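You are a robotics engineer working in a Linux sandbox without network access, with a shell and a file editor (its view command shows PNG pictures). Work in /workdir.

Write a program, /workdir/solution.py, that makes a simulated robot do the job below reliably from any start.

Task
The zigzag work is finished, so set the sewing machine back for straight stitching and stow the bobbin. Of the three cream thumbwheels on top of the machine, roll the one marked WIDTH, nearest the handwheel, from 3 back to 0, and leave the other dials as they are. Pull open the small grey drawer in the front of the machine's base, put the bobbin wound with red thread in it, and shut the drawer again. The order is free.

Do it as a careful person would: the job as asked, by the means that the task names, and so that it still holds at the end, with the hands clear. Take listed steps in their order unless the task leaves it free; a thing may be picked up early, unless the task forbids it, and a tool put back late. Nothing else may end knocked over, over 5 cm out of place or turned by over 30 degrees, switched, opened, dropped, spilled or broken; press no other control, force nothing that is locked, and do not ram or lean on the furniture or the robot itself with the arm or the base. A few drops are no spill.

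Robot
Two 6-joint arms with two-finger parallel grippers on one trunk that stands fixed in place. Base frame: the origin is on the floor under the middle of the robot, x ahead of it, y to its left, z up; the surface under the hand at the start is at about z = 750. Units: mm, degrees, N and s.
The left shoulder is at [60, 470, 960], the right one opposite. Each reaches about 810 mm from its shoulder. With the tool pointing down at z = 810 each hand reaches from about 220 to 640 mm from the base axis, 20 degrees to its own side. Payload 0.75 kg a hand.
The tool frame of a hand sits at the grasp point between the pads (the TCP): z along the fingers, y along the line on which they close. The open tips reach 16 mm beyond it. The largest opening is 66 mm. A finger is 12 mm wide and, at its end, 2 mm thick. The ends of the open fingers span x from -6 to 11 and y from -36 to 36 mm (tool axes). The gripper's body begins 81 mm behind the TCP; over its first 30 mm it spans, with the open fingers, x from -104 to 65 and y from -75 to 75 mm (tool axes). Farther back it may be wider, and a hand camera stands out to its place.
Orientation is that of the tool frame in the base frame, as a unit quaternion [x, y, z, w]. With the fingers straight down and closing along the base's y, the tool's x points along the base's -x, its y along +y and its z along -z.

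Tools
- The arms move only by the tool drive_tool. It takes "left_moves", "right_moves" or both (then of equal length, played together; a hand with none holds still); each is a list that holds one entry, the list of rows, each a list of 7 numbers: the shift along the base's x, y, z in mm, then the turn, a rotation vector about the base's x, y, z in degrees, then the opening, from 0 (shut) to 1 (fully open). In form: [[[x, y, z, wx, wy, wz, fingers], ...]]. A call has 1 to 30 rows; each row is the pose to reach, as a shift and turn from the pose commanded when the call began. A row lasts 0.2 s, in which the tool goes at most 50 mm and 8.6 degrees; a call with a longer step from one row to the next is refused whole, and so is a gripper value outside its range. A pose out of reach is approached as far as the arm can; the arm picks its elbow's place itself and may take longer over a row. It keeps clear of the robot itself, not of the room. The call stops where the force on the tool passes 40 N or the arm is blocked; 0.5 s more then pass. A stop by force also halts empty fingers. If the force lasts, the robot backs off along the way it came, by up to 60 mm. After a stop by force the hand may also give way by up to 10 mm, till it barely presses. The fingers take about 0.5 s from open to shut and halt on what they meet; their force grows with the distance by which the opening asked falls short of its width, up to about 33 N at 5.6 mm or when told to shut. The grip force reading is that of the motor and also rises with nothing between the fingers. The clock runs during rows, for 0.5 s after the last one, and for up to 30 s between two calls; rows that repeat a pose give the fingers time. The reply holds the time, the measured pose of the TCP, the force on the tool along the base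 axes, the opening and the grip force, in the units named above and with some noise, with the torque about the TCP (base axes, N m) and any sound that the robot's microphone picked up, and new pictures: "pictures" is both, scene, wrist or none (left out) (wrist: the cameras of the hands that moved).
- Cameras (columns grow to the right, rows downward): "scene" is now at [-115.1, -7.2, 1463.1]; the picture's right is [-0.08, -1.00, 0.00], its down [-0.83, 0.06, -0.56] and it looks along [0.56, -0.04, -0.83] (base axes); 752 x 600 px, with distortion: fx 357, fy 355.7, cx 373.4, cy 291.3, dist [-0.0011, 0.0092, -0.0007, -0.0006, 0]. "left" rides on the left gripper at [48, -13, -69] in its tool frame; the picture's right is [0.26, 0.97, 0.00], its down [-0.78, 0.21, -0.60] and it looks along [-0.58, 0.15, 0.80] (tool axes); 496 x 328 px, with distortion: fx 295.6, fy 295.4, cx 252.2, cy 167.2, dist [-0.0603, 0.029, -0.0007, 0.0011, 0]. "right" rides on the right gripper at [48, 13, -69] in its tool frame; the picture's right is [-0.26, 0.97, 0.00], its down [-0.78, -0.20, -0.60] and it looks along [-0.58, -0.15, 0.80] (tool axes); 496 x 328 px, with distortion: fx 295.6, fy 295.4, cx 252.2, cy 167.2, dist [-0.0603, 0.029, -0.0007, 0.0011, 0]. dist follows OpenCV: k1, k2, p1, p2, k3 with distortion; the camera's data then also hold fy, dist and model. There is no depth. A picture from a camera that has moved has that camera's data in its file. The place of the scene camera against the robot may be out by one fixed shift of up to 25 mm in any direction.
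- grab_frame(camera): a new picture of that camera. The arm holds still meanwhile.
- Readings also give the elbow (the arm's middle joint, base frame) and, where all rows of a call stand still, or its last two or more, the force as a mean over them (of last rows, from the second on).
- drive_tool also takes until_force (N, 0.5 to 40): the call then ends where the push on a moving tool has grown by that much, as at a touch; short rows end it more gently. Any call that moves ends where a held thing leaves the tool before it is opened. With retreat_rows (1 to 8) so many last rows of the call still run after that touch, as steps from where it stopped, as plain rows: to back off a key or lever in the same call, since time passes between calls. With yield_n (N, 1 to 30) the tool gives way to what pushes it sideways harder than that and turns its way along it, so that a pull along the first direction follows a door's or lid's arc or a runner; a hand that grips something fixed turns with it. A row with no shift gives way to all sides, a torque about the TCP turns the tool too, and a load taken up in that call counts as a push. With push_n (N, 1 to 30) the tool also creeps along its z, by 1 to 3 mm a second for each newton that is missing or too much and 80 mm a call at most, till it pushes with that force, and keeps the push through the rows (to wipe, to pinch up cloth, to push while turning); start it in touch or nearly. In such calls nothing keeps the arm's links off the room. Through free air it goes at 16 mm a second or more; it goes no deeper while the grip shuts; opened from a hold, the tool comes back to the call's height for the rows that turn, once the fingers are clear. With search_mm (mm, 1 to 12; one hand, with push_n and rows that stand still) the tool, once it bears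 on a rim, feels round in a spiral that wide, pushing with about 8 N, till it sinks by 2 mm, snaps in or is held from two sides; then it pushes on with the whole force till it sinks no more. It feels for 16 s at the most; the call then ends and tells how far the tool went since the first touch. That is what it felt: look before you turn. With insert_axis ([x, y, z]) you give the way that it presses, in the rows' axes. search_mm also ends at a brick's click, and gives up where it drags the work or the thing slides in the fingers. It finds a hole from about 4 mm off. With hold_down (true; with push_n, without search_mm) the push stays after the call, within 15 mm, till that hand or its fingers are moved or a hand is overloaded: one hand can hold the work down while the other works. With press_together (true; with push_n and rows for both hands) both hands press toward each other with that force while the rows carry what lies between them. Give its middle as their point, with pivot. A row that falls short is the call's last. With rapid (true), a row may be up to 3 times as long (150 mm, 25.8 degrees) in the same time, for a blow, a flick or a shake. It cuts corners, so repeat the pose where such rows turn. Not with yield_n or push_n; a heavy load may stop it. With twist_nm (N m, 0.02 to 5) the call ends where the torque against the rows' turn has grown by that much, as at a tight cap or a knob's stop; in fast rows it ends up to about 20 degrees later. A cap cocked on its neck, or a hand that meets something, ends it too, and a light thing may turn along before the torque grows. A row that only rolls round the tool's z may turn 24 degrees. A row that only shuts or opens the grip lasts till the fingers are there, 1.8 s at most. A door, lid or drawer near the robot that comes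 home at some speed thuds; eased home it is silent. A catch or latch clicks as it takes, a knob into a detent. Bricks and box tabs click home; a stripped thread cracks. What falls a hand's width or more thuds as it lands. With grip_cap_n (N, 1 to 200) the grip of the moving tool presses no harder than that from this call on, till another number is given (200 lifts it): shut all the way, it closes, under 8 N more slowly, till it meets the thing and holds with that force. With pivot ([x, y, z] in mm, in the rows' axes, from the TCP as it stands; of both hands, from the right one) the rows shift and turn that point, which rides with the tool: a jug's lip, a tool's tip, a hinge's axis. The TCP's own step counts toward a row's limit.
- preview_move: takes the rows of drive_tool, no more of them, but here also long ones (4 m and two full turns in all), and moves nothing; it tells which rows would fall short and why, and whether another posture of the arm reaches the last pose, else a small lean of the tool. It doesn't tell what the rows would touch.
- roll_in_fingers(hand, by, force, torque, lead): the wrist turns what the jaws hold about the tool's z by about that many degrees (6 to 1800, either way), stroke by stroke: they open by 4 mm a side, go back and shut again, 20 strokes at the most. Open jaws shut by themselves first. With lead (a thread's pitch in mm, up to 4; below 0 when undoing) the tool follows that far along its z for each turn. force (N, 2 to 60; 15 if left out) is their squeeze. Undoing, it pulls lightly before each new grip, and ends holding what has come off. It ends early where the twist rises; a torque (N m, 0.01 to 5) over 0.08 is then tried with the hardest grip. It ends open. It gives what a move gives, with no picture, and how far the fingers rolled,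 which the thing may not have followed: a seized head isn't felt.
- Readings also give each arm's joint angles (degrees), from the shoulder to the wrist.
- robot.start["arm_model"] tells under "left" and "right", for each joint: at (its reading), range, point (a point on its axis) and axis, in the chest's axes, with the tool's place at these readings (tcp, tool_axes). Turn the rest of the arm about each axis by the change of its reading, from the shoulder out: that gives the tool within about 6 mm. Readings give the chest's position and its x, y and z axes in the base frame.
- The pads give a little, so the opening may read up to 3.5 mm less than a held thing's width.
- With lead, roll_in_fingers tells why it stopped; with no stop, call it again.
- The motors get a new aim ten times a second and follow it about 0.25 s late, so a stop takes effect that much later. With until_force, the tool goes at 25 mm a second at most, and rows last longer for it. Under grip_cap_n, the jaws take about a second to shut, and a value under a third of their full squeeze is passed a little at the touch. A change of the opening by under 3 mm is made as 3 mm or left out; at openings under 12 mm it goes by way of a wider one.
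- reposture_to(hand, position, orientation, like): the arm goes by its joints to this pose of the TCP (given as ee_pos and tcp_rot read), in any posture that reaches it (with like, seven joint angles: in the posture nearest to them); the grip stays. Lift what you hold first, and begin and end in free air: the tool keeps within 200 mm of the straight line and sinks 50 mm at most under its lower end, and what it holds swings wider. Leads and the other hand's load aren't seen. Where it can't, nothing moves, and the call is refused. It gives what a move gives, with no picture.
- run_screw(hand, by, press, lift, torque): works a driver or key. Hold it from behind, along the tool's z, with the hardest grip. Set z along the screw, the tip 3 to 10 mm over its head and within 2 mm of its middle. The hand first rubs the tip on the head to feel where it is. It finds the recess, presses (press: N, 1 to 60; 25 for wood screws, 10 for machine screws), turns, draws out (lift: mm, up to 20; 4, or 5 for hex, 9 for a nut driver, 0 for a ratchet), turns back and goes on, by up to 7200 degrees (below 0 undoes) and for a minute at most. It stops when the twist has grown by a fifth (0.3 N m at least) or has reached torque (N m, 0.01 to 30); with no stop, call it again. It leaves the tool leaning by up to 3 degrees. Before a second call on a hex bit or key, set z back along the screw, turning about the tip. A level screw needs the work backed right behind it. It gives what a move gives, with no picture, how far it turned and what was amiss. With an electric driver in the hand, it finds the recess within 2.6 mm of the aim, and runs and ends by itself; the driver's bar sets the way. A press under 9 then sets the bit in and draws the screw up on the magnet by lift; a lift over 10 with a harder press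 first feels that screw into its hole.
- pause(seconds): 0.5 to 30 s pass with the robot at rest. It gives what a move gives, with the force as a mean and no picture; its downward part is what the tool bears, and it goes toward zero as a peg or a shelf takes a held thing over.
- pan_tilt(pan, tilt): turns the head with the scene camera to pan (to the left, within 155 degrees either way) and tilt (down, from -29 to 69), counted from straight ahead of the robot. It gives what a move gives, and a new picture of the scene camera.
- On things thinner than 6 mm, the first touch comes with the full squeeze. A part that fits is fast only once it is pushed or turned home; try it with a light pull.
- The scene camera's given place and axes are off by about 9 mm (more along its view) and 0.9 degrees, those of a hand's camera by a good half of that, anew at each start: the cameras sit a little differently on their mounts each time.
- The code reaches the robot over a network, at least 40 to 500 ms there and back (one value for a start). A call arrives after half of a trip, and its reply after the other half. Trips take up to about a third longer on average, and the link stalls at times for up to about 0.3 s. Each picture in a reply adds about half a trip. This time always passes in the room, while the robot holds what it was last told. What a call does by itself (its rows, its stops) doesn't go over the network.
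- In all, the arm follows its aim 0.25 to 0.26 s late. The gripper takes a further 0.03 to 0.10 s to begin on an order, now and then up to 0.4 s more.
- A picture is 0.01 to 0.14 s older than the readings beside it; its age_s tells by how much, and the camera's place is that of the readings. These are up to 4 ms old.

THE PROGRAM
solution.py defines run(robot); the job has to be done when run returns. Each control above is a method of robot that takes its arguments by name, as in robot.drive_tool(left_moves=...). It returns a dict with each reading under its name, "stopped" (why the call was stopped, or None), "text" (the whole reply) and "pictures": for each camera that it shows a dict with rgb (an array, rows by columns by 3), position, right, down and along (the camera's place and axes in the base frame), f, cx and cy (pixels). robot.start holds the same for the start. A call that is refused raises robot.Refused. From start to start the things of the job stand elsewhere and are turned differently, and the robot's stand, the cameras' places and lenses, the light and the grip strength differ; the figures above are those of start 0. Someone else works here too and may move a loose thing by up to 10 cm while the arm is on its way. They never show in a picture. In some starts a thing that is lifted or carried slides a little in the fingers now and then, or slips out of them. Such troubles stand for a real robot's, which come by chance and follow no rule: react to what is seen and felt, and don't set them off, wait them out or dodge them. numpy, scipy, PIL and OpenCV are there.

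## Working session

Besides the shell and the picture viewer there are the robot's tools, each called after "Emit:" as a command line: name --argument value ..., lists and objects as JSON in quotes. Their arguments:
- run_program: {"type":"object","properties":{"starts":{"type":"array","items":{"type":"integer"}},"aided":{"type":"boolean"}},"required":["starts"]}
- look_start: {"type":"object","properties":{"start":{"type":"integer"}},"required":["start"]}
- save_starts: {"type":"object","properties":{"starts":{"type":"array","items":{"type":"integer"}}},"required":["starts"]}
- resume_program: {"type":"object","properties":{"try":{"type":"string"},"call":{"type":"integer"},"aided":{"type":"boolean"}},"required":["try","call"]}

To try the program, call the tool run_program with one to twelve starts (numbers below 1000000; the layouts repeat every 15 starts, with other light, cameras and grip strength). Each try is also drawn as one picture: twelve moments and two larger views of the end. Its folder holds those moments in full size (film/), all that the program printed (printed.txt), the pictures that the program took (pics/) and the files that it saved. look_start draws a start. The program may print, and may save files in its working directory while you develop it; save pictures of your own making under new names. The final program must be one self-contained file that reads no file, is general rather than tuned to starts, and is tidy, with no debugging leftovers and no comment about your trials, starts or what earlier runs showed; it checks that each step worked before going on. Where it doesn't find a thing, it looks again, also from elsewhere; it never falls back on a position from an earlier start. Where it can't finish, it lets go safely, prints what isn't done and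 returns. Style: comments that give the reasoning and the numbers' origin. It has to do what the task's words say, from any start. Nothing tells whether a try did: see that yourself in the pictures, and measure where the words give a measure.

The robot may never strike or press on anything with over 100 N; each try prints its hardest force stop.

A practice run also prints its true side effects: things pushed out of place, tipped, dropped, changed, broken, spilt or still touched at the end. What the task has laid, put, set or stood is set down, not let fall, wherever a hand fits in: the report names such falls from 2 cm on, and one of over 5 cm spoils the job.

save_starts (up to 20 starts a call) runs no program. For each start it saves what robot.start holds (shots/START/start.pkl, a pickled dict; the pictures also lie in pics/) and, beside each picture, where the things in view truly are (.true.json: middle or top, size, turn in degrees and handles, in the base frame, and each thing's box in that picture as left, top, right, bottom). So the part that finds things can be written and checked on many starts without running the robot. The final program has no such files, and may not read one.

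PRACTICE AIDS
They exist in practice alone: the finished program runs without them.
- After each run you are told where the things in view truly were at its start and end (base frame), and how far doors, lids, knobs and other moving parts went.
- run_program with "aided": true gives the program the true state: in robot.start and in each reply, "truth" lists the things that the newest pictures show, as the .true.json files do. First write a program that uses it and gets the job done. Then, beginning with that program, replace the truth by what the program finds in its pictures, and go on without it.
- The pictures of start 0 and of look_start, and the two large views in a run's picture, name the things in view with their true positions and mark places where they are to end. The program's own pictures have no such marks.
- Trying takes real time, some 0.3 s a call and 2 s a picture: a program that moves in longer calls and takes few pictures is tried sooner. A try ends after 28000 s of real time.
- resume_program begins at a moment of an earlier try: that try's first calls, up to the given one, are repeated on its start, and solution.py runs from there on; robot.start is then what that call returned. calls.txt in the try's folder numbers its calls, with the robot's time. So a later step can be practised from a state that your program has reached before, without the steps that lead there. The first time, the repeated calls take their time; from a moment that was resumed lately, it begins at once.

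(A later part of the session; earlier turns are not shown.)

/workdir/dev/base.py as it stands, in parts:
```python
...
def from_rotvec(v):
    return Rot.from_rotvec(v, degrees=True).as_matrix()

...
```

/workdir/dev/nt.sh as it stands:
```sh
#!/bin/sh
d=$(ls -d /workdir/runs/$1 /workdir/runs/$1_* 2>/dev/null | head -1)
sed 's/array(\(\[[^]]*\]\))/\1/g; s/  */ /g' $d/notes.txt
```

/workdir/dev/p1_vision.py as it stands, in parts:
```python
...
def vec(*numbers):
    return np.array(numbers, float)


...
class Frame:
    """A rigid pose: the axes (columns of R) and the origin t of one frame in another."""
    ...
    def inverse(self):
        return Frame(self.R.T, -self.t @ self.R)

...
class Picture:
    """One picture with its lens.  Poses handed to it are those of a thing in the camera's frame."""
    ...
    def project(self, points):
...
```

```bash
cd /workdir/dev; cat p4_job.py; cat logwrap.py
```

```text
# ---------------------------------------------------------------- the job

REST = vec(300, 470, 1142)  # the left fingertips out of the way and out of the head camera's view
LANE_X = -175.0  # in the machine's frame: here the gripper passes the machine's front in any attitude
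PULL = 87.0  # of the drawer's 95 mm of travel
LEVEL_GRIP = 2.5  # fingertips over the ground: the pads then cover most of the 12 mm high bobbin

# Points on the gripper in the tool's frame: fingers, their rail, camera and bracket, wrist.
GRIPPER = np.array([
    *itertools.product((0, 9), (-23, 23), (16,)), *itertools.product((-11, 15), (-36, 36), (-14,)),
    *itertools.product((-22, 22), (-45, 45), (-50,)), *itertools.product((-25, 25), (-75, 75), (-81, -111)),
    *itertools.product((65,), (-35, 35), (-60, -111)), *itertools.product((-104,), (-30, 30), (-90, -125, -160)),
    *itertools.product((-35, 35), (-35, 35), (-150, -200, -250, -300))], float)
# Boxes by two corners.  In the machine's frame: base, pillar, needle, upper arm, open drawer, handle.
MACHINE_BOXES = np.array([[(-80, -197, 0), (80, 197, 72)], [(-77, -215, 0), (64, -46, 305)],
                          [(-30, -46, 0), (64, 165, 305)], [(-62, -46, 174), (64, 186, 305)],
                          [(-87 - PULL, -40, 0), (-80, 90, 62)], [(-105 - PULL, 0, 0), (-80, 50, 42)]])
ROBOT_PLATE = np.array([[(-200, -700, 0), (180, 700, 833)]])  # in the base frame


def room(points, boxes):
    """The least distance of the points from the boxes; below 0 if one is inside."""
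    outside = np.maximum(boxes[:, :1] - points, points - boxes[:, 1:])
    return (np.linalg.norm(outside.clip(0), axis=2) + outside.max(axis=2).clip(None, 0)).min()


class Job:
    def __init__(self, robot):
        self.robot = robot
        self.hands = [Hand(robot, "left"), Hand(robot, "right")]
        self.busy = None  # the hand that is away from its rest
        self.machine = None
        self.shut = None  # the shut drawer, as the hand that works it has it
        self.pulled = 0.0
        self.dropped_at = None  # where the bobbin was last in the fingers, in the machine's frame

    def axes(self, yaw=0.0, tilt=0.0, roll=0.0):
        return self.machine.R @ attitude(yaw, tilt, roll)

    def bearing(self, hand, point):
        """The heading from a hand's shoulder to a point; both in the machine's frame."""
        return bearing(point - self.machine.inverse()(hand.shoulder))

    def nearer_hand(self, point):
        return self.hands[0 if self.machine(point)[1] > -20 else 1]

    # ---- to and from the machine

    def gate(self, hand):
        """Half rolled and well clear of the machine; from here the wrist turns the right way."""
        hand.reach(self.machine((-210, hand.sign * 190, 245)), self.axes(0, 10, hand.sign * 90), 25)

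    def start_work(self, hand):
        if self.busy is not hand:
            self.clear_hands()
            self.busy = hand
            self.gate(hand)

    def back_off(self, hand, by=50):
        """Draw the fingers out along their length, then come forward into the lane."""
        hand.reach(hand.tip - by * hand.pose.R[:, 2], hand.pose.R, 15)
        x, y, z = self.machine.inverse()(hand.tip)
        hand.reach(self.machine((min(x, LANE_X), y, max(z, 130))), hand.pose.R, 20)

    def clear_hands(self):
        hand = self.busy
        if hand:
            self.back_off(hand)
            if hand.pose.R[:, 0] @ self.machine.R[:, 0] > -0.5:
                self.gate(hand)
            self.busy = None
        for hand in self.hands:
            hand.grip = 1.0
            if np.linalg.norm(hand.tip - REST * (1, hand.sign, 1)) > 40:
                hand.reach(REST * (1, hand.sign, 1), attitude(), 25)

    def let_go(self):
        """After trouble: set a held bobbin down on whatever is under it, and free the fingers."""
        hand = self.busy
        if hand and hand.grip == 0 and hand.gap > 6:
            if hand.gap < 30:
                self.dropped_at = self.machine.inverse()(hand.tip)
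                with contextlib.suppress(Trouble):
                    hand.shift((LEVEL_GRIP - self.dropped_at[2]) * Z, step=4)
            hand.set_gap(hand.gap + 16)

    # ---- the head camera

    def scene_views(self):
        """Pictures that show the machine, each with its pose: the head as it is, then turned."""
        self.clear_hands()
        for head in (None, (0, 50), (25, 50), (-25, 50), (0, 35)):
            reply = (self.robot.pan_tilt(pan=head[0], tilt=head[1]) if head
                     else self.robot.grab_frame(camera="scene"))
            picture = Picture(reply["pictures"]["scene"])
            within_reach = picture.camera.inverse() @ Frame(t=(500, 0, TABLE_Z))
            seen, agree, count = picture.find(MACHINE, within_reach, (150, 300, 0), 20, Z, 1.5, 2.0)
            if agree > 0.7 and count > 0.6 * len(MACHINE):
                yield picture, seen

    def find_machine(self):
        for picture, seen in self.scene_views():
            found = picture.camera @ seen
            self.machine = Frame(turn(bearing(found.R[:, 0]) * Z), (*found.t[:2], TABLE_Z))
            return
        raise Trouble("the head camera does not find the sewing machine")

    # ---- the WIDTH wheel

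    def zero_width(self):
        """Roll the wheel's rim away from the handwheel with the shut fingertips, up to its stop."""
        self.clear_hands()
        hand = self.busy = self.nearer_hand(WHEEL_AXLE - 100 * Y)
        lean = turn(-hand.sign * 25 * self.machine.R[:, 0])  # the wrist toward its own shoulder
        square = self.axes(0, 22)  # to the sloping top
        axes = lean @ square
        rim = vec(-42.2, -103.5, 297)  # near the end of the slot where the stroke begins

        hand.reach(self.machine((-130, -95 + hand.sign * 30, 365)), lean @ self.axes(0, 12), 10)
        machine = self.machine = hand.look("the machine", MACHINE, self.machine, 50)
        hand.set_gap(0)
        for force in (6, 6, 9, 12, None):
            hand.reach(machine(rim + 8 * Y) - 32 * axes[:, 2], axes, 4)
            machine = hand.look("the WIDTH wheel", WHEEL, machine)
            angle = wheel_angle(hand.picture(), hand.in_camera(machine))
            if angle is not None and abs(angle) < 2:
                return
            if force is None:
                raise Trouble("the wheel does not come round to 0")
            for height in (16, 7):
                hand.reach(machine(rim) - height * axes[:, 2], axes, 2, 8)
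                machine = hand.look("the WIDTH wheel", WHEEL, machine)
            hand.shift(machine(rim) - hand.tip, step=1.5, push=force / 2 * square[:, 2])
            # From 3 to 0 is 22 mm of rim; at the stop the fingertips just slide on.
            hand.shift(machine(rim + 28 * Y) - hand.tip, step=1.5, push=force * square[:, 2])
            hand.shift(-20 * axes[:, 2], step=8)

    # ---- the drawer
    #
    # The camera is turned toward the machine (roll 180): it then sees the handle against the
    # table, and the bracket on the gripper's other side stays clear of the machine.

    def face_handle(self):
        """Stand with the open fingers level with the handle and 6 mm before it."""
        hand = self.nearer_hand(HANDLE_SHUT)
        self.start_work(hand)
        hand.set_gap(FULL_GAP)
        if self.shut:
            drawer = self.shut.moved(-self.pulled * X)
        else:
            drawer = self.machine.moved(HANDLE_SHUT)
            hand.reach(drawer((-60, 0, 100)), self.axes(0, 40, 180), 10)
            drawer = hand.look("the drawer's handle", HANDLE, drawer, 45)
        for tip, tilt, within, span in (((-25, 0, 45), 25, 5, 20), ((-14, 0, 14), 15, 5, 8),
                                        ((-14, 0, -13), 15, 2, 8)):
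            hand.reach(drawer(tip), self.axes(0, tilt, 180), within, 15)
            drawer = hand.look("the drawer's handle", HANDLE, drawer, span)
        if self.shut is None:
            self.shut, self.machine = drawer, drawer.moved(-HANDLE_SHUT)
        self.pulled = -self.shut.inverse()(drawer.t)[0]
        return hand, drawer

    def slide_drawer(self, hand, to, force, step):
        """Take the drawer along its runners with the hand that holds or touches its handle."""
        out, before = -self.machine.R[:, 0], hand.tip
        way = out * np.sign(to - self.pulled)
        try:
            hand.shift(abs(to - self.pulled) * way, step=step, push=force * way)
        finally:
            self.pulled += (hand.tip - before) @ out

    def leave_handle(self, hand):
        """Let go, and see how far out the drawer is."""
        hand.set_gap(FULL_GAP)
        drawer = self.shut.moved(-self.pulled * X)
        hand.reach(drawer((-14, 0, 14)), hand.pose.R, 8, 12)
        self.pulled = -self.shut.inverse()(hand.look("the drawer's handle", HANDLE, drawer, 12).t)[0]

    def open_drawer(self):
        """Take the U by the outsides of its legs, 51 mm apart, 4 mm before the drawer's front."""
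        hand, drawer = self.face_handle()
        hand.reach(drawer((8, 0, -14.3)), self.axes(0, 15, 180), 2.5, 6)
        hand.set_gap(0)
        if not 43 < hand.gap < 53:
            raise Trouble("the fingers have missed the drawer's handle")
        for force in (4, 8, 14, 22):
            if self.pulled < PULL - 4:
                self.slide_drawer(hand, PULL, force, 5)
        self.leave_handle(hand)
        if self.pulled < PULL - 8:
            raise Trouble("the drawer does not come out")

    def shut_drawer(self):
        """Push on the handle with the shut fingers; the last 8 mm slowly, to ease it home."""
        for force in (7, 14, 22):
            hand, drawer = self.face_handle()
            hand.set_gap(0)
            hand.reach(drawer((-8, 0, -13)), hand.pose.R, 2, 2)
            if self.pulled > 12:
                self.slide_drawer(hand, 8, force / 2, 5)
            self.slide_drawer(hand, -3, force, 0.5)
            hand.shift(-10 * self.machine.R[:, 0], step=4)
            self.leave_handle(hand)
            if self.pulled < 2:
                return
        raise Trouble("the drawer does not go fully home")

    # ---- the bobbin

    def spot_bobbin(self):
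        """The bobbin's place in the machine's frame, and whether it stands on a flange."""
        for picture, seen in self.scene_views():
            place = find_bobbin(picture, seen, (-20, 50), (240, 600))
            if place is not None:
                return place, True
            if self.dropped_at is not None:
                place = find_bobbin(picture, seen, self.dropped_at, (200, 200), upright=False)
                if place is not None:
                    return place, False
        raise Trouble("the red bobbin is not to be seen")

    def pick_axes(self, hand, place):
        """The attitude for a place on the table that leaves the gripper the most room.  The pads
        stay upright, and the headings are those that the wrist's last joint allows."""
        def merit(choice):
            aside, tilt = choice
            axes = attitude(self.bearing(hand, place) + hand.sign * aside, tilt, 180)
            points = np.vstack([place + (GRIPPER - TIP) @ axes.T + lift * Z for lift in (0, 40, 80)])
            free = min(25, room(points, MACHINE_BOXES), room(self.machine(points), ROBOT_PLATE))
            far = max(0, hand.stretch(self.machine(place), self.machine.R @ axes) - 520)
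            return free - 0.3 * far - 0.1 * abs(tilt - 10) - 0.01 * aside

        aside, tilt = max(itertools.product(range(25, 166, 10), range(-30, 31, 10)), key=merit)
        return self.axes(self.bearing(hand, place) + hand.sign * aside, tilt, 180)

    def pick(self, hand, place, upright):
        """Go down on the bobbin by sight and grip it.  False if it is not (or no longer) there."""
        axes = self.pick_axes(hand, place)
        above = self.machine(place) + 70 * Z + 60 * axes[:, 0]  # the red shows only from aslant
        x, y, _ = self.machine.inverse()(above)
        self.back_off(hand, 0)
        hand.set_gap(FULL_GAP)
        hand.reach(self.machine((min(x, LANE_X), y, 130)), axes, 20)
        hand.reach(above, axes, 10)
        seen = find_bobbin(hand.picture(), hand.in_camera(self.machine), place, (45, 45), upright)
        if seen is None:
            return False
        bobbin = self.machine.moved(seen)
        hand.set_gap(44)
        for height, within in ((50, 5), (22, 3), (LEVEL_GRIP, 2)):
            hand.reach(bobbin(height * Z), axes, within, 10)
            bobbin = self.resight(hand, bobbin, upright)
            if bobbin is None:
                return False
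        hand.reach(bobbin(LEVEL_GRIP * Z), axes, 2.5, 10)
        hand.set_gap(0, 15)
        return hand.gap > 6

    def resight(self, hand, bobbin, upright):
        picture = hand.picture()
        if upright:
            return hand.locate(picture, BOBBIN, bobbin, 14, 0.2)
        seen = find_bobbin(picture, hand.in_camera(bobbin), (0, 0), (20, 20), upright)
        return None if seen is None else bobbin.moved(seen)

    def inside_drawer(self, hand):
        """The open drawer as this hand has it, the bobbin's seat in it, and the attitude there.
        A far drawer takes more tilt, and then a deeper seat keeps the fingers off its front."""
        drawer = self.machine.moved(HANDLE_SHUT - self.pulled * X)
        yaw = self.bearing(hand, HANDLE_SHUT) + hand.sign * 25
        for tilt in (10, 15, 20, 25, 30):
            seat, axes = vec(60 + 0.7 * tilt, -8, DRAWER_FLOOR), self.axes(yaw, tilt, 180)
            if hand.stretch(drawer(seat), axes) < 510:
                break
        self.start_work(hand)
        hand.set_gap(FULL_GAP)
        hand.reach(drawer((15, 0, 0)) - 85 * hand.sight(axes), axes, 10)
        drawer = hand.look("the open drawer", OPEN_DRAWER, drawer, 25)
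        self.machine = drawer.moved(self.pulled * X - HANDLE_SHUT)
        return drawer, seat, axes

    def carry(self, hand, seat, axes):
        """Low over the table to the drawer's side, over its 51 mm wall, and down on its floor."""
        x, y, _ = self.machine.inverse()(hand.tip)
        hand.reach(hand.tip + 20 * Z, hand.pose.R, 6, 10)
        if abs(y - seat[1]) > 130:
            hand.reach(self.machine((min(x, seat[0] - 15), y, 22)), hand.pose.R, 10, 15)
            x, y = seat[0] - 10, seat[1] + math.copysign(120, y - seat[1])
            hand.reach(self.machine((x, y, 25)), axes, 10, 15)
        hand.reach(self.machine((x, y, 68)), hand.pose.R, 4, 12)
        for height, within, step in ((46, 5, 12), (15, 4, 10), (LEVEL_GRIP + 2, 2.5, 4)):
            hand.reach(self.machine(seat + height * Z), axes, within, step)
        hand.set_gap(hand.gap + 14)
        hand.reach(self.machine(seat + 60 * Z), axes, 10, 12)

    def bobbin_in_drawer(self, hand, drawer):
        floor, axes = drawer.moved(DRAWER_FLOOR * Z), self.axes(-hand.sign * 55, 5)
        hand.set_gap(FULL_GAP)
        hand.reach(drawer((20, hand.sign * 30, 70)), self.axes(0, 10, hand.sign * 125), 15)
        hand.reach(floor((68, 0, 6)) - 85 * hand.sight(axes), axes, 10)
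        return find_bobbin(hand.picture(), hand.in_camera(floor), (68, 0), (40, 52), False) is not None

    def stow_bobbin(self):
        place, upright = self.spot_bobbin()
        if self.pulled < PULL - 8:
            self.open_drawer()
        hand = self.nearer_hand(place)
        drawer, seat, axes = self.inside_drawer(hand)
        for _ in range(6):
            self.start_work(hand)
            if self.pick(hand, place, upright):
                try:
                    self.carry(hand, self.machine.inverse()(drawer(seat)), axes)
                except Trouble:
                    if hand.gap > 6:
                        raise
                    self.dropped_at = self.machine.inverse()(hand.tip)
                    hand.set_gap(44)
                    self.back_off(hand)
                if self.bobbin_in_drawer(hand, drawer):
                    return
            place, upright = self.spot_bobbin()
        raise Trouble("the bobbin could not be taken to the drawer")

    def attempt(self, step, undone):
        """Try a step up to three times, each time afresh from the hands' rest."""
        for _ in range(3):
            try:
                step()
                return True
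            except (Trouble, self.robot.Refused) as trouble:
                reason = trouble
                with contextlib.suppress(Trouble, self.robot.Refused):
                    self.let_go()
                    self.clear_hands()
        print(f"Not done: {undone}: {reason}")
        return False


def run(robot):
    job = Job(robot)
    if job.attempt(job.find_machine, "nothing of the job"):
        job.attempt(job.zero_width, "WIDTH is not at 0")
        job.attempt(job.stow_bobbin, "the red bobbin is not in the drawer")
        if job.shut:
            job.attempt(job.shut_drawer, "the drawer is not shut")
        job.attempt(job.clear_hands, "the hands are not back at rest")


import pickle, sys, traceback
np.set_printoptions(precision=1, suppress=True, linewidth=200)
NOTES = []
class Log:
    def __init__(s, robot):
        s.r = robot; s.start = robot.start; s.Refused = robot.Refused; s.items = [('start', {}, robot.start)]
    def __getattr__(s, name):
        f = getattr(s.r, name)
        def g(**kw):
            out = f(**kw); s.items.append((name, kw, out))
            extra = [l for l in out['text'].split('\n') if l.startswith('heard') or 'out of reach' in l or 'short by' in l]
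            if extra or out.get('stopped'): note('!!', extra, out.get('stopped'))
            return out
        return g
def note(*a):
    NOTES.append('%3d ' % (len(LOG.items) - 1) + ' '.join(str(x) for x in a))
def tr(r):
    out = []
    for t in r.get('truth') or []:
        if t['name'] in ('stitch width dial', 'accessory drawer') and 'now' in t: out.append('%s=%s' % (t['name'][-4:], t['now']))
        if t['name'] == 'bobbin' and not (t['yaw'] == -90 and t['centre'][2] in (776, 814)) and t['centre'][0] < 630: out.append('bob=%s t%s' % (t['centre'], t['tilt']))
    return ' '.join(out)
def wrap(cls, name, after):
    f = getattr(cls, name) if isinstance(cls, type) else cls[name]
    def g(*a, **k):
        try: out = f(*a, **k)
        except Trouble as e:
            note(name, 'TROUBLE', e); raise
        after(out, *a, **k); return out
    if isinstance(cls, type): setattr(cls, name, g)
    else: cls[name] = g
SHOTS = []
wrap(Picture, 'find', lambda o, s, ol, p, span, *a, **k: (note('  find', len(ol), span, 'agree %.2f n %d' % o[1:]), SHOTS.append((len(LOG.items) - 1, 'find', len(ol), p.R, p.t, o[0].R, o[0].t, s.free))))
wrap(Hand, 'locate', lambda o, s, pic, ol, fr, *a, **k: note('  locate', s.side[0], None if o is None else (o.t, o.t - fr.t, 'tip', o.inverse()(s.tip), 'skew', turn_vector(s.skew)), tr(s.reply)))
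wrap(Hand, 'reach', lambda o, s, tip, axes, *a, **k: note('  reach', s.side[0], tip, 'err', s.tip - tip, 'F', s.reply[s.side + '_wrist_force'], 'gap', s.gap))
_shift = Hand.shift
def shift(s, by, *a, **k):
    t0 = s.pose.t
    try: _shift(s, by, *a, **k)
    finally: note('      shift', s.side[0], by, 'miss', s.pose.t - t0 - by, 'tip', s.tip, 'F', s.reply[s.side + '_wrist_force'], 'q4', s.reply[s.side + '_joint angles'][3::3], 'push' if k.get('push') is not None else '')
Hand.shift = shift
wrap(Hand, 'set_gap', lambda o, s, *a, **k: note('  gap', a, s.gap, s.reply[s.side + '_finger_force']))
wrap(globals(), 'wheel_angle', lambda o, pic, m: (note('wheel_angle', o, tr(LOG.items[-1][2])), SHOTS.append((len(LOG.items) - 1, 'wheel', 0, m.R, m.t, o, None, pic.free))))
wrap(globals(), 'find_bobbin', lambda o, pic, g, *a, **k: (note('find_bobbin', o, a, tr(LOG.items[-1][2])), SHOTS.append((len(LOG.items) - 1, 'bobbin', (a, k), g.R, g.t, o, None, pic.free))))
for _n in [n for n, f in vars(Job).items() if callable(f) and n not in ('__init__', 'axes', 'nearer_hand', 'scene_views', 'resight', 'bearing')]:
    wrap(Job, _n, lambda o, s, *a, _n=_n, **k: note('==', _n, o if not isinstance(o, (Frame, tuple)) or _n == 'spot_bobbin' else '', 'pulled %.1f' % s.pulled, 't', LOG.items[-1][2].get('t')) if _n != 'pick_axes' else note('== pick_axes', o[:, 0], o[:, 2]))
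_run = run
def run(robot):
    global LOG
    LOG = Log(robot); NOTES.clear(); SHOTS.clear()
    try: _run(LOG)
    finally:
        pickle.dump(LOG.items, open('log.pkl', 'wb')); open('notes.txt', 'w').write('\n'.join(NOTES) + '\n')
        pickle.dump([s[:-1] + (np.packbits(s[-1]),) for s in SHOTS], open('shots.pkl', 'wb'))
```

```bash
cd /workdir/dev; ./nt.sh 012_start8 | grep -v -e " reach " -e " find " | cut -c1-220; ls /workdir /workdir/tries 2>/dev/null | head -50
```

```text
 1 shift r [ 53.2 -325.1 -46.2] miss [ 0.7 -1.7 1.2] tip [ 300.6 -471.5 1143.3] F [1.3, 1.3, 6.4] q4 [89.6, -0.6] 
 1 == clear_hands None pulled 0.0 t 4.4
 2 == find_machine None pulled 0.0 t None
 2 == attempt True pulled 0.0 t None
 2 == clear_hands None pulled 0.0 t None
 3 shift r [ 65.5 254.7 -29.2] miss [-0.6 -1.8 -4.7] tip [ 369. -212. 1110.2] F [-10.3, -8.2, -6.9] q4 [89.7, 33.6] 
 4 locate r ([ 501.5, -101.4, 746.4], [ 3.2, -18. , -3.6], 'tip', [-132.8, -108.3, 364.1], 'skew', [ 1.1, -2.6, -0.8]) dial=43.8 awer=0.0 bob=[453.0, 279.0, 756.0] t0
 5 gap (0,) 0.0 24.5
 6 shift r [ 75.5 0.3 -41. ] miss [-1.2 -0.4 1.2] tip [ 447.4 -210.4 1071.5] F [-4.9, -1.9, 3.3] q4 [89.2, 29.0] 
 7 locate r ([ 500. , -102.3, 746. ], [-1.5, -0.9, -0.4], 'tip', [ -53.8, -107.6, 325.2], 'skew', [ 0.8, -2.5, -0.9]) dial=43.8 awer=0.0 bob=[453.0, 279.0, 756.0] t0
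 8 wheel_angle 15.25 dial=43.8 awer=0.0 bob=[453.0, 279.0, 756.0] t0
 9 shift r [ 5.6 -2. -14.7] miss [-0.1 0.7 1.9] tip [ 453.1 -211.9 1058.3] F [1.1, 1.4, 7.4] q4 [90.8, 27.7] 
 10 shift r [-0. -0.7 -1.9] miss [-0.4 0.6 1.6] tip [ 452.7 -212. 1058. ] F [8.2, 3.6, 1.9] q4 [90.9, 27.6] 
 11 locate r ([ 499.8, -102. , 745.6], [-0.2, 0.3, -0.3], 'tip', [ -48.5, -109.6, 312.4], 'skew', [ 0.7, -2.3, -0.7]) dial=43.8 awer=0.0 bob=[453.0, 279.0, 756.0] t0
 12 shift r [ 3.6 3.4 -9.5] miss [-0.3 -1.4 1.8] tip [ 456. -210.1 1050.3] F [1.0, -0.6, 7.3] q4 [91.7, 27.3] 
 13 shift r [ 0.2 1.3 -1.8] miss [-0.2 -0.2 -0.3] tip [ 456. -209. 1048.2] F [0.7, -1.1, 7.9] q4 [92.0, 27.3] 
 14 locate r ([ 500.4, -102. , 745.8], [0.6, 0. , 0.2], 'tip', [ -45.7, -106.5, 302.1], 'skew', [ 0.7, -2.3, -0.8]) dial=43.8 awer=0.0 bob=[453.0, 279.0, 756.0] t0
 15 shift r [ 3.5 3. -5.1] miss [-1.7 -1.3 -0.5] tip [ 457.5 -207.3 1042.3] F [-15.6, -9.4, 0.0] q4 [91.9, 27.3] push
 16 shift r [ 1.5 29.4 0.5] miss [ 2.1 -0.6 -2.1] tip [ 461.2 -178.5 1040.7] F [-13.6, -9.4, -4.2] q4 [88.0, 31.6] push
 17 shift r [-7.4 -7.9 16.8] miss [ 1.1 2.6 -5.2] tip [ 454.9 -183.9 1052.3] F [0.6, 1.4, -9.2] q4 [88.0, 32.3] 
 18 shift r [ -7.5 -26.8 17.4] miss [1.4 0.3 4. ] tip [ 448.9 -210.4 1073.7] F [13.1, 8.3, 2.7] q4 [88.6, 29.5] 
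 19 shift r [-1.4 -0.2 -4. ] miss [-1.7 -1.9 -0.9] tip [ 445.6 -212.5 1068.7] F [15.2, 8.1, 6.4] q4 [89.9, 29.4] 
 20 locate r ([ 500.1, -102.5, 745.3], [-0.3, -0.5, -0.5], 'tip', [ -55.8, -109.4, 323.4], 'skew', [ 0.6, -2.2, -1. ]) dial=-0.0 awer=0.0 bob=[453.0, 279.0, 756.0] t0
 21 wheel_angle -1.0 dial=-0.0 awer=0.0 bob=[453.0, 279.0, 756.0] t0
 21 == zero_width None pulled 0.0 t 36.0
 21 == attempt True pulled 0.0 t 36.0
 22 shift r [-18.3 -19.4 42.3] miss [ 0.5 1.1 -1.3] tip [ 427.7 -230.8 1109.8] F [1.3, 1.8, -8.4] q4 [87.4, 29.4] 
 23 shift r [-99.7 -1.1 0. ] miss [-0.2 -0.5 6.7] tip [ 327.8 -232.4 1116.5] F [11.8, 6.2, 9.0] q4 [102.2, 39.8] 
 23 == back_off None pulled 0.0 t 39.7
 24 shift r [ -21.6 -230.7 26.6] miss [0.4 0.7 3.3] tip [ 300.6 -469.1 1145.3] F [-8.9, 1.2, -12.3] q4 [88.8, -0.9] 
 24 == clear_hands None pulled 0.0 t 42.9
 25 find_bobbin [-46.2 380. 0. ] ((-20, 50), (240, 600)) dial=-0.0 awer=0.0 bob=[453.0, 279.0, 756.0] t0
 25 == spot_bobbin ([-46.2, 380. , 0. ], True) pulled 0.0 t None
 25 == clear_hands None pulled 0.0 t None
 26 shift r [ -13.9 179.7 -154.2] miss [-1.6 -2.6 -0.2] tip [ 291.8 -296.6 991.1] F [0.4, 0.0, 7.5] q4 [116.8, -48.7] 
 26 == gate None pulled 0.0 t 48.1
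 26 == start_work None pulled 0.0 t 48.1
 27 gap (66.0,) 66.0 0.0
 28 shift r [ 36.6 213.9 -111.6] miss [-1.5 -4.2 -6.6] tip [337.5 -82.5 878.5] F [-4.8, -12.9, 3.0] q4 [102.9, -84.3] 
 29 locate r ([412.1, -87.9, 794.8], [ 12.9, -10.3, 9.4], 'tip', [-74.4, 7.1, 83.9], 'skew', [-0.1, -2.8, 1.7]) dial=-0.0 awer=0.0 bob=[453.0, 279.0, 756.0] t0
 30 shift r [ 52.3 -6. -35.8] miss [-1.4 2. 0.3] tip [385.7 -86.1 840.1] F [-8.9, -13.2, 1.4] q4 [92.7, -106.2] 
 31 locate r ([405.7, -85.6, 788.1], [-6.4, 2.3, -6.7], 'tip', [-19.8, -0.3, 52.1], 'skew', [-0.1, -2.8, 1.3]) dial=-0.0 awer=0.0 bob=[453.0, 279.0, 756.0] t0
 32 shift r [ 8.2 0.4 -36.4] miss [-1.1 0.7 0.5] tip [390.6 -85. 802.6] F [-11.1, -13.7, 3.0] q4 [87.0, -117.8] 
 33 locate r ([402.7, -82.9, 788.6], [-2.9, 2.6, 0.6], 'tip', [-12. , -1.8, 14. ], 'skew', [-0., -3., 1.]) dial=-0.0 awer=0.0 bob=[453.0, 279.0, 756.0] t0
 34 shift r [ -2. 1.8 -27. ] miss [ 1.3 -0.9 1.1] tip [390. -84.1 776.7] F [1.6, 2.5, 5.7] q4 [87.0, -116.8] 
 35 locate r ([402.5, -82.2, 789.1], [-0.3, 0.8, 0.5], 'tip', [-12.6, -1.9, -12.7], 'skew', [ 0.2, -3.2, 1. ]) dial=-0.0 awer=0.0 bob=[453.0, 279.0, 756.0] t0
 35 == face_handle pulled -0.0 t 62.7
 36 shift r [20.5 2.2 -1.6] miss [-0.2 0. -1.8] tip [410.2 -82. 773. ] F [-11.6, -13.5, 3.2] q4 [82.7, -119.3] 
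 37 gap (0,) 46.5 32.7
 38 shift r [-87. -1. -0.] miss [4. 0. 0.2] tip [327.5 -82.8 773.3] F [13.6, 18.6, -5.9] q4 [96.9, -107.5] push
 38 == slide_drawer None pulled 82.9 t 70.9
 39 shift r [-4.1 -0. -0. ] miss [-1.3 0.2 0.1] tip [322.2 -82.6 773.5] F [13.1, 14.6, -4.2] q4 [97.6, -106.6] push
 39 == slide_drawer None pulled 88.3 t 72.2
 40 gap (66.0,) 66.0 0.0
 41 shift r [-21.7 -0.7 29.6] miss [-4.2 4. 2. ] tip [295.8 -79.2 805. ] F [6.7, 12.1, -7.4] q4 [99.5, -105.7] 
 42 locate r ([314.3, -83.8, 790.2], [ 0.2, -0.6, 1.1], 'tip', [-18.8, 4.7, 14.9], 'skew', [ 0.2, -3.3, 1. ]) dial=-0.0 awer=90.7 bob=[453.0, 279.0, 756.0] t0
 42 == leave_handle None pulled 88.1 t 77.2
 42 == open_drawer None pulled 88.1 t 77.2
 43 shift r [-13.4 -0.4 48.2] miss [-1.1 -1.3 -2.1] tip [281. -81.1 851.2] F [1.2, -0.5, -9.3] q4 [98.8, -105.9] 
 44 shift r [-0. 0. 28.9] miss [0.2 1.1 0.3] tip [281.2 -80. 880.4] F [-1.0, 0.2, -8.9] q4 [96.6, -107.3] 
 44 == back_off None pulled 88.1 t 80.6
 45 shift r [ 21.3 -214. 116.2] miss [-0.4 2.7 7.5] tip [ 296.8 -295.9 1002.8] F [10.3, 10.2, 3.7] q4 [114.4, -46.8] 
 45 == gate None pulled 88.1 t 85.0
 46 shift r [ 10.6 -178.6 139.6] miss [ 3. -1.5 1.9] tip [ 302.9 -471.7 1143.9] F [-9.7, 0.1, -11.2] q4 [87.5, 1.3] 
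 46 == clear_hands None pulled 88.1 t 89.3
 47 shift l [ -10.6 -392.4 -147.2] miss [-1.6 1.4 -5.2] tip [290.7 83.1 989.9] F [-6.9, 15.4, -4.5] q4 [79.1, -24.8] 
 47 == gate None pulled 88.1 t 93.9
 47 == start_work None pulled 88.1 t 93.9
 48 gap (66.0,) 66.0 0.2
 49 shift l [ 47. -144.1 -122.2] miss [-1.6 2.6 -3.4] tip [342.9 -69.4 867.9] F [-5.1, 10.3, 2.4] q4 [68.9, -136.4] 
 50 locate l ([306.1, -72.2, 787.6], [-8.2, 11. , -1.5], 'tip', [37. , 2.3, 80.2], 'skew', [0.9, 0.4, 0.5]) dial=-0.0 awer=90.7 bob=[453.0, 279.0, 756.0] t0
 50 == inside_drawer pulled 88.1 t 101.1
 50 == start_work None pulled 88.1 t 101.1
 50 == pick_axes [ 1. -0. 0.2] [ 0.2 -0. -1. ]
 51 shift l [-21.9 -0.3 10.8] miss [ 1.3 -1.8 -3.9] tip [322.5 -71.6 874.7] F [8.1, -21.6, -3.8] q4 [70.3, -134.1] 
 51 == back_off None pulled 88.1 t 102.6
 52 gap (66.0,) 66.0 0.2
 53 shift l [ -3. 347.3 6.2] miss [ 1. -2.4 14.7] tip [318.6 279.1 893.5] F [9.8, -10.1, -5.0] q4 [128.6, -134.3] 
 54 shift l [186.4 4.6 -64.4] miss [-3.9 1.5 -5.3] tip [501. 285.3 823.7] F [-14.0, 5.0, 1.0] q4 [98.4, -152.8] 
 55 find_bobbin [-41.2 376.2 0. ] ([-46.2, 380. , 0. ], (45, 45), True) dial=-0.0 awer=90.7 bob=[453.0, 279.0, 756.0] t0
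 56 gap (44,) 43.9 0.0
 57 shift l [-50.6 -5.2 -25.1] miss [ 0.5 0.7 -1.7] tip [451.2 281.5 796.8] F [14.0, -7.2, -6.4] q4 [109.6, -147.9] 
 58 locate l ([454.4, 282.1, 754.2], [3.4, 1.3, 5.6], 'tip', [-3.3, -0.5, 42.7], 'skew', [0.9, 0.4, 0.5]) dial=-0.0 awer=90.7 bob=[453.0, 279.0, 756.0] t0
 59 shift l [ 3.3 0.5 -20.7] miss [ 1.8 -1.1 5.3] tip [456.4 280.8 781.6] F [-1.6, 0.7, 6.6] q4 [109.7, -147.9] 
 60 shift l [-2. 1.3 -5.4] miss [ 1.9 -1.4 2. ] tip [456.4 280.6 778.3] F [2.7, -1.4, 6.2] q4 [110.1, -147.9] 
 61 shift l [-2. 1.5 -2. ] miss [-0.3 0.7 -0.3] tip [454. 282.9 775.9] F [12.2, -6.6, -4.6] q4 [110.6, -147.2] 
 62 locate l ([452.9, 280. , 747.8], [-1.5, -2.1, -6.4], 'tip', [ 1. , 3.1, 28.1], 'skew', [0.9, 0.4, 0.5]) dial=-0.0 awer=90.7 bob=[453.0, 279.0, 756.0] t0
 63 shift l [ -1. -3.1 -25.6] miss [1. 0.8 2.4] tip [454. 280.7 752.8] F [-7.6, 4.4, 6.2] q4 [110.8, -146.1] 
 64 shift l [-1.1 -0.7 -2.5] miss [ 1.3 -0.9 1.8] tip [454.3 279. 752.1] F [2.9, -0.5, 7.5] q4 [111.1, -145.4] 
 65 shift l [-1.4 1. -1.8] miss [ 1.6 -1. 1.6] tip [454.6 279. 752. ] F [6.5, -3.2, 13.0] q4 [111.3, -145.3] 
 66 shift l [-1.7 1. -1.7] miss [ 1.6 -0.9 1.7] tip [454.5 279.1 752. ] F [4.9, -3.9, 14.6] q4 [111.5, -145.3] 
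 67 locate l ([454.3, 280. , 749.3], [1.4, 0.1, 1.5], 'tip', [ 0.2, -0.9, 2.7], 'skew', [0.9, 0.4, 0.5]) dial=-0.0 awer=90.7 bob=[453.0, 279.0, 756.0] t0
 68 gap (0, 15) 19.4 12.6
 68 == pick True pulled 88.1 t 131.0
 69 shift l [ 0. 0. 20.] miss [ 0. -9.9 2. ] tip [455.2 280.5 773.8] F [0.5, -0.4, -10.4] q4 [111.6, -145.0] 
 70 shift l [-0.2 10.1 -2.1] miss [-0.1 -2.1 0.4] tip [454.9 288.5 772. ] F [12.3, -7.0, -7.0] q4 [112.4, -146.9] 
 71 shift l [-86.9 1.2 -1.4] miss [2.7 2.3 3.7] tip [370.8 292. 774.4] F [10.6, -6.2, -8.2] q4 [130.0, -133.7] 
 72 shift l [ 3. -245.3 -3.7] miss [ 0.4 0.2 -0.8] tip [376.2 40.7 772.8] F [-5.0, 11.8, 6.2] q4 [101.8, -120.4] 
 73 shift l [-0.3 -0.1 43.8] miss [ 1. -1.5 -5.2] tip [376.9 39.1 811.4] F [1.0, 0.7, -10.3] q4 [100.8, -129.2] 
 74 shift l [-1. 1.5 5.3] miss [-1.6 -0.2 -0.1] tip [374.2 40.4 816.5] F [4.2, -8.1, -8.9] q4 [101.3, -131.1] 
 75 shift l [ 13. -119.7 -1.9] miss [-0.1 2.1 -0.1] tip [387.2 -77.2 814.6] F [-8.7, 19.4, 2.4] q4 [66.5, -135.7] 
 76 shift l [ 0. -2.1 -30.9] miss [-0.7 2.3 0.1] tip [386.4 -76.9 783.7] F [-7.5, 17.0, 5.1] q4 [66.3, -134.4] 
 77 shift l [ 0.8 -2.4 -10.5] miss [ 2.2 -3. 7.5] tip [389.5 -82.4 780.9] F [-6.7, 15.8, 8.7] q4 [65.1, -133.2] 
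 78 shift l [-2.3 3.1 -7.7] miss [ 4.6 -4.7 5.9] tip [392. -84.2 779.3] F [9.0, -16.1, 11.0] q4 [65.7, -131.7] 
 79 shift l [-4.8 4.9 -6.2] miss [3.7 0.8 7.4] tip [391. -78.5 780.6] F [13.8, -21.9, -1.3] q4 [68.5, -129.9] 
 80 shift l [-3.8 -0.8 -7.5] miss [3.3 0.8 7.5] tip [390.5 -78.6 780.7] F [10.9, -13.0, 8.1] q4 [69.0, -128.7] 
 81 gap (33.1,) 33.0 0.2
 82 shift l [-5.6 -2.8 47.9] miss [-14. -0.7 -21.9] tip [372.9 -79.9 806.4] F [0.6, -1.7, -9.1] q4 [66.3, -136.4] 
 83 shift l [14.3 0.7 22.2] miss [-1. -0.8 -1.2] tip [386.2 -80.1 827.4] F [-0.6, 0.1, -9.9] q4 [63.3, -140.3] 
 83 == carry None pulled 88.1 t 162.6
 84 gap (66.0,) 66.0 0.0
 85 shift l [-57.1 29.3 28.9] miss [-0.1 -0.4 7.6] tip [325.9 -42. 865.5] F [-5.6, 12.1, -4.6] q4 [47.5, -56.3] 
 86 shift l [ 9.8 5.3 -26. ] miss [-1.1 2. -5.3] tip [327.5 -35.7 833.1] F [13.7, -26.2, -2.1] q4 [51.8, 8.6] 
 87 find_bobbin [68. -0.3 0. ] ((68, 0), (40, 52), False) dial=-0.0 awer=95.0 bob=[385.0, -80.0, 776.0] t0
 87 == bobbin_in_drawer True pulled 88.1 t 172.6
 87 == stow_bobbin None pulled 88.1 t 172.6
 87 == attempt True pulled 88.1 t 172.6
 88 shift l [-2.8 1.6 49.9] miss [ 1.8 -1.4 -2.2] tip [326.4 -35.1 880.1] F [1.0, -1.2, -7.3] q4 [47.5, 9.0] 
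 88 == back_off None pulled 88.1 t 174.4
 89 shift l [-23.7 508.1 261.7] miss [ 0.9 -0.3 17.6] tip [ 301.3 469.6 1159.5] F [-8.7, -1.3, -12.2] q4 [86.7, -0.5] 
 89 == clear_hands None pulled 88.1 t 180.2
 90 shift r [ -21.4 188.3 -150.5] miss [-0.8 -0.1 1.2] tip [ 287.6 -287.6 994.8] F [-0.4, -1.7, 7.6] q4 [115.2, -45.6] 
 90 == gate None pulled 88.1 t 184.5
 90 == start_work None pulled 88.1 t 184.5
 91 gap (66.0,) 66.0 0.1
 92 shift r [ -6.3 199.7 -163.5] miss [-2.3 -3.9 -3.9] tip [286.8 -87.4 830. ] F [-4.8, -12.8, 3.6] q4 [104.2, -93.8] 
 93 shift r [2.5 4. 4.1] miss [-0.2 1.8 -1. ] tip [289.2 -81.5 833.2] F [-5.6, -14.1, 0.7] q4 [102.9, -94.7] 
 94 locate r ([312.9, -85.7, 790.4], [-1.4, -2.6, 1.3], 'tip', [-23.6, 4.7, 42.9], 'skew', [ 0.1, -3.3, 1. ]) dial=-0.0 awer=95.0 bob=[385.0, -80.0, 776.0] t0
 95 shift r [ 11.8 -4.5 -27.4] miss [-0.5 -1.9 0.4] tip [298.3 -87.9 804.7] F [-7.2, -12.2, 4.0] q4 [100.2, -106.9] 
 96 locate r ([309.3, -83.4, 789.3], [-3.6, 2.4, -1.1], 'tip', [-11.1, -4.2, 15.4], 'skew', [ 0.2, -3.4, 1.2]) dial=-0.0 awer=95.0 bob=[385.0, -80.0, 776.0] t0
 97 shift r [ -3. 4.1 -28.4] miss [ 0.3 -1.1 -0.2] tip [295.6 -84.8 776.1] F [-4.8, -11.3, 5.3] q4 [100.1, -105.0] 
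 98 locate r ([308.7, -82.5, 790.5], [-0.6, 0.9, 1.2], 'tip', [-13.2, -1.7, -14.8], 'skew', [ 0.5, -3.6, 1.1]) dial=-0.0 awer=95.0 bob=[385.0, -80.0, 776.0] t0
 98 == face_handle pulled 93.8 t 197.6
 99 gap (0,) 0.0 23.8
100 shift r [ 4. -0.3 1.7] miss [-0.7 0.7 -0.4] tip [299.9 -81.8 777.1] F [-8.1, -13.0, 2.2] q4 [99.6, -105.3] 
101 shift r [85.8 1. 0. ] miss [-3.1 0.1 -2.3] tip [382.5 -80.8 774.7] F [-14.4, -15.2, 2.8] q4 [86.7, -117.2] push
101 == slide_drawer None pulled 11.2 t 205.8
102 shift r [7.1 0.1 0. ] miss [0.9 0.3 0.1] tip [390.4 -80.3 774.8] F [-13.0, -11.7, 1.9] q4 [85.2, -118.4] 
103 shift r [7.1 0.1 0. ] miss [-1.1 0. 0.6] tip [396.4 -80.3 775.4] F [-20.0, -17.2, 3.4] q4 [83.9, -119.0] 
103 shift r [14.2 0.2 0. ] miss [-0.2 0.3 0.7] tip [396.4 -80.3 775.4] F [-20.0, -17.2, 3.4] q4 [83.9, -119.0] push
103 == slide_drawer None pulled -2.7 t 214.1
104 shift r [-10. -0.1 -0. ] miss [ 6.3 -3.1 -2.1] tip [392.8 -83.6 773.3] F [11.9, 15.8, -5.7] q4 [85.2, -117.9] 
105 gap (66.0,) 66.0 0.1
106 shift r [-1.5 1.3 29.7] miss [1.1 2.8 7.6] tip [392.6 -79.2 810.9] F [0.2, -0.9, -8.5] q4 [85.0, -118.5] 
107 shift r [-1.4 -3.1 -7.8] miss [-0.3 1.4 5.6] tip [390.8 -80.9 808.6] F [2.5, 4.3, 5.4] q4 [85.4, -118.4] 
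108 locate r ([403.1, -83. , 789.2], [-2.1, -0.9, 0.1], 'tip', [-12.3, 2.1, 19.2], 'skew', [ 0.4, -3.6, 1. ]) dial=-0.0 awer=0.0 bob=[480.0, -80.0, 776.0] t0
108 == leave_handle None pulled -0.6 t 221.7
108 == shut_drawer None pulled -0.6 t 221.7
108 == attempt True pulled -0.6 t 221.7
109 shift r [-13.3 -0.7 48.2] miss [ 1. -0.5 -7.6] tip [378.4 -82.3 848.9] F [1.4, 0.4, -9.1] q4 [85.8, -118.3] 
110 shift r [-57. -0.7 29.7] miss [1.3 1.9 3.9] tip [322.7 -81.1 882.5] F [10.1, 14.7, -4.3] q4 [91.7, -112.8] 
110 == back_off None pulled -0.6 t 225.3
111 shift r [ -28.4 -201.9 112.6] miss [1.9 1.3 8.8] tip [ 290.9 -286.5 1002.6] F [8.6, 9.8, 1.2] q4 [113.7, -44.8] 
111 == gate None pulled -0.6 t 229.4
112 shift r [ 16.5 -188.1 139.8] miss [-0.6 -0.4 -2.2] tip [ 299.4 -470.5 1139.8] F [-9.7, 1.0, -12.0] q4 [89.2, 1.4] 
112 == clear_hands None pulled -0.6 t 233.8
112 == attempt True pulled -0.6 t 233.8
/workdir:
dev
pics
runs
shots
solution.py
start0
v
```

View /workdir/start0/pics/000_scene.png

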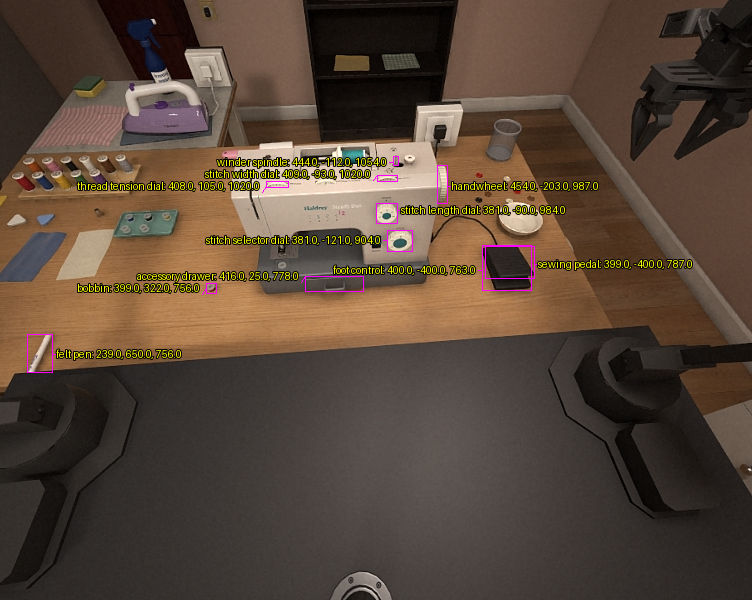

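```bash
cd /workdir; cat > solution.py <<'EOF'
import pickle, numpy as np
from scipy.spatial.transform import Rotation
def run(robot):
    out=[]
    def q(R): return list(Rotation.from_matrix(R).as_quat())
    down=np.diag([-1.,1,-1])
    def rv(v): return Rotation.from_rotvec(v,degrees=True).as_matrix()
    robot.pan_tilt(pan=0,tilt=35)
    # tool square to the head camera's view
    for roll,op in ((90,0.3),(0,0.3),(-90,0.3),(45,0.3),(135,0.3)):
        R=rv([0,-25,0])@rv([0,0,0])@down@rv([0,0,roll])
        R=rv([0,35,0])@down@rv([0,0,roll])
        try:
            r=robot.reposture_to(hand='left',position=[190,60,1120],orientation=q(R))
        except robot.Refused as e:
            print(roll,e); continue
        r=robot.drive_tool(left_moves=[[[0,0,0,0,0,0,op]]*3],pictures='scene')
        out.append(r)
    pickle.dump(out,open('g.pkl','wb'))
EOF
```

```text
(no output)
```

Emit:
run_program --starts '[0]'

```text
start 0: the program ran to its end; ended at 22 s after 11 calls; force stops 0; side effects: none; picture: runs/014_start0/film.png
truly, at the start (base frame, mm): stitch width dial middle [409.0, -93.0, 1020.0], turned to 43.8 degrees (shut 0.0, open 88.0); accessory drawer middle [416.0, 25.0, 778.0], slid to 0.0 (shut 0.0, open 95.0); bobbin middle [399.0, 322.0, 756.0], turned 144.0 degrees; handwheel middle [454.0, -203.0, 987.0], turned to -0.0 degrees (shut 0.0, open 360.0); sewing pedal middle [399.0, -400.0, 787.0], turned to -0.0 degrees (shut 0.0, open 12.0); winder spindle middle [444.0, -112.0, 1054.0], turned to 0.0 degrees (shut 0.0, open 360.0); thread tension dial middle [408.0, 105.0, 1020.0], turned to 41.1 degrees (shut 0.0, open 110.0); foot control middle [400.0, -400.0, 763.0], turned -90.0 degrees; stitch length dial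 middle [381.0, -90.0, 984.0], turned to 100.0 degrees (shut 0.0, open 200.0); power switch middle [435.0, -196.0, 855.0], slid to -0.0 (shut 0.0, open 9.0); stitch selector dial middle [381.0, -121.0, 904.0], turned to 60.0 degrees (shut 0.0, open 180.0); felt pen middle [239.0, 650.0, 756.0], turned -90.0 degrees
truly, at the end (base frame, mm): stitch width dial middle [409.0, -93.0, 1020.0], turned to 43.8 degrees (shut 0.0, open 88.0); accessory drawer middle [416.0, 25.0, 778.0], slid to 0.0 (shut 0.0, open 95.0); bobbin middle [399.0, 322.0, 756.0], turned 144.0 degrees; stitch length dial middle [381.0, -90.0, 984.0], turned to 100.0 degrees (shut 0.0, open 200.0); reverse lever middle [382.0, -73.0, 910.0], slid to -0.0 (shut 0.0, open 20.0); winder spindle middle [444.0, -112.0, 1054.0], turned to 0.0 degrees (shut 0.0, open 360.0); thread spool middle [478.0, -34.0, 1041.0], turned -180.0 degrees; carrying handle middle [491.0, 8.0, 1040.0], turned to -0.0 degrees (shut 0.0, open 90.0); stitch selector dial middle [381.0, -121.0, 904.0], turned to 60.0 degrees (shut 0.0, open 180.0); sewing machine middle [450.0, 0.0, 902.0], turned -90.0 degrees; handwheel middle [454.0, -203.0, 987.0], turned to -0.0 degrees (shut 0.0, open 360.0); bobbin cover middle [390.0, 141.0, 822.0], slid to 0.0 (shut 0.0, open 32.0); sewing pedal middle [399.0, -400.0, 787.0], turned to -0.0 degrees (shut 0.0, open 12.0); foot control middle [400.0, -400.0, 763.0], turned -90.0 degrees; power switch middle [435.0, -196.0, 855.0], slid to -0.0 (shut 0.0, open 9.0)
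truly, parts that move: stitch width dial turns from 0 (shut) to 88 (open) degrees: 43.8 at the start, 43.8 to 43.8 on the way, 43.8 at the end; accessory drawer slides from 0 (shut) to 95 (open) mm: 0 at the start, 0 to 0 on the way, 0 at the end; handwheel turns from 0 (shut) to 360 (open) degrees: -0 at the start, -0 to -0 on the way, -0 at the end; sewing pedal turns from 0 (shut) to 12 (open) degrees: -0 at the start, -0 to -0 on the way, -0 at the end; winder spindle turns from 0 (shut) to 360 (open) degrees: 0 at the start, 0 to 0 on the way, 0 at the end; thread tension dial turns from 0 (shut) to 110 (open) degrees: 41.1 at the start, 41.1 to 41.1 on the way, 41.1 at the end; stitch length dial turns from 0 (shut) to 200 (open) degrees: 100 at the start, 100 to 100 on the way, 100 at the end; power switch slides from 0 (shut) to 9 (open) mm: -0 at the start, -0 to -0 on the way, -0 at the end
```

```bash
cd /workdir/dev; cat > g1.py <<'EOF'
import pickle,sys
exec(open('p1_vision.py').read()); exec(open('p2_model.py').read())
out=pickle.load(open('../runs/014_start0/g.pkl','rb'))
ims=[]
for r in out:
    p=Picture(r['pictures']['scene'])
    tool=Frame(Rotation.from_quat(r['left_tcp_rot']).as_matrix(), r['left_ee_pos'])
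    rel=p.camera.inverse()@tool
    print(r['left_opening'], rel.t, tool.inverse()(p.camera.t))
    c=p.project(rel(vec(0,0,-60)))
    S=4;W=110
    im=np.clip((p.rgb/255)**0.55*255*1.2,0,255).astype(np.uint8)
    M=np.array([[S,0,-(c[0]-W)*S],[0,S,-(c[1]-W*0.8)*S]])
    im=cv2.warpAffine(im,M,(2*W*S,int(1.6*W*S)),flags=cv2.INTER_CUBIC)
    def P(x): return tuple(np.rint(M@np.r_[p.project(rel(vec(*x))),1]).astype(int))
    for z in (16,-14,-44,-74):
        for k in range(-40,41,10):
            v=tool.inverse()(p.camera.t)
            pt=(k,0,z) if abs(v[1])>abs(v[0]) else (0,k,z)
            cv2.circle(im,P(pt),2,(255,255,0) if k else (255,0,0),-1)
    ims.append(im)
while len(ims)%2: ims.append(0*ims[0])
cv2.imwrite('../v/a.png',np.vstack([np.hstack(ims[i:i+2]) for i in range(0,min(4,len(ims)),2)])[...,::-1])
EOF
python3 g1.py; cat ../runs/014_start0/printed.txt
```

```text
20.2 [-60.27285197 158.42932611 451.18212724] [ -51.30599765 -452.75757    -157.08678308]
20.2 [-59.77279297 158.48638593 451.10036433] [ 452.60484096  -54.06576693 -156.23063333]
20.2 [-59.4728461  158.18303593 451.01086209] [  55.67139483  452.36351287 -155.68441805]
20.2 [-59.07280912 159.14224837 451.55847684] [ 285.07028412 -356.09997878 -156.99887969]
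20.2 [-59.1728742  159.33109273 451.81210016] [-355.67081022 -285.8411121  -157.52819872]
```

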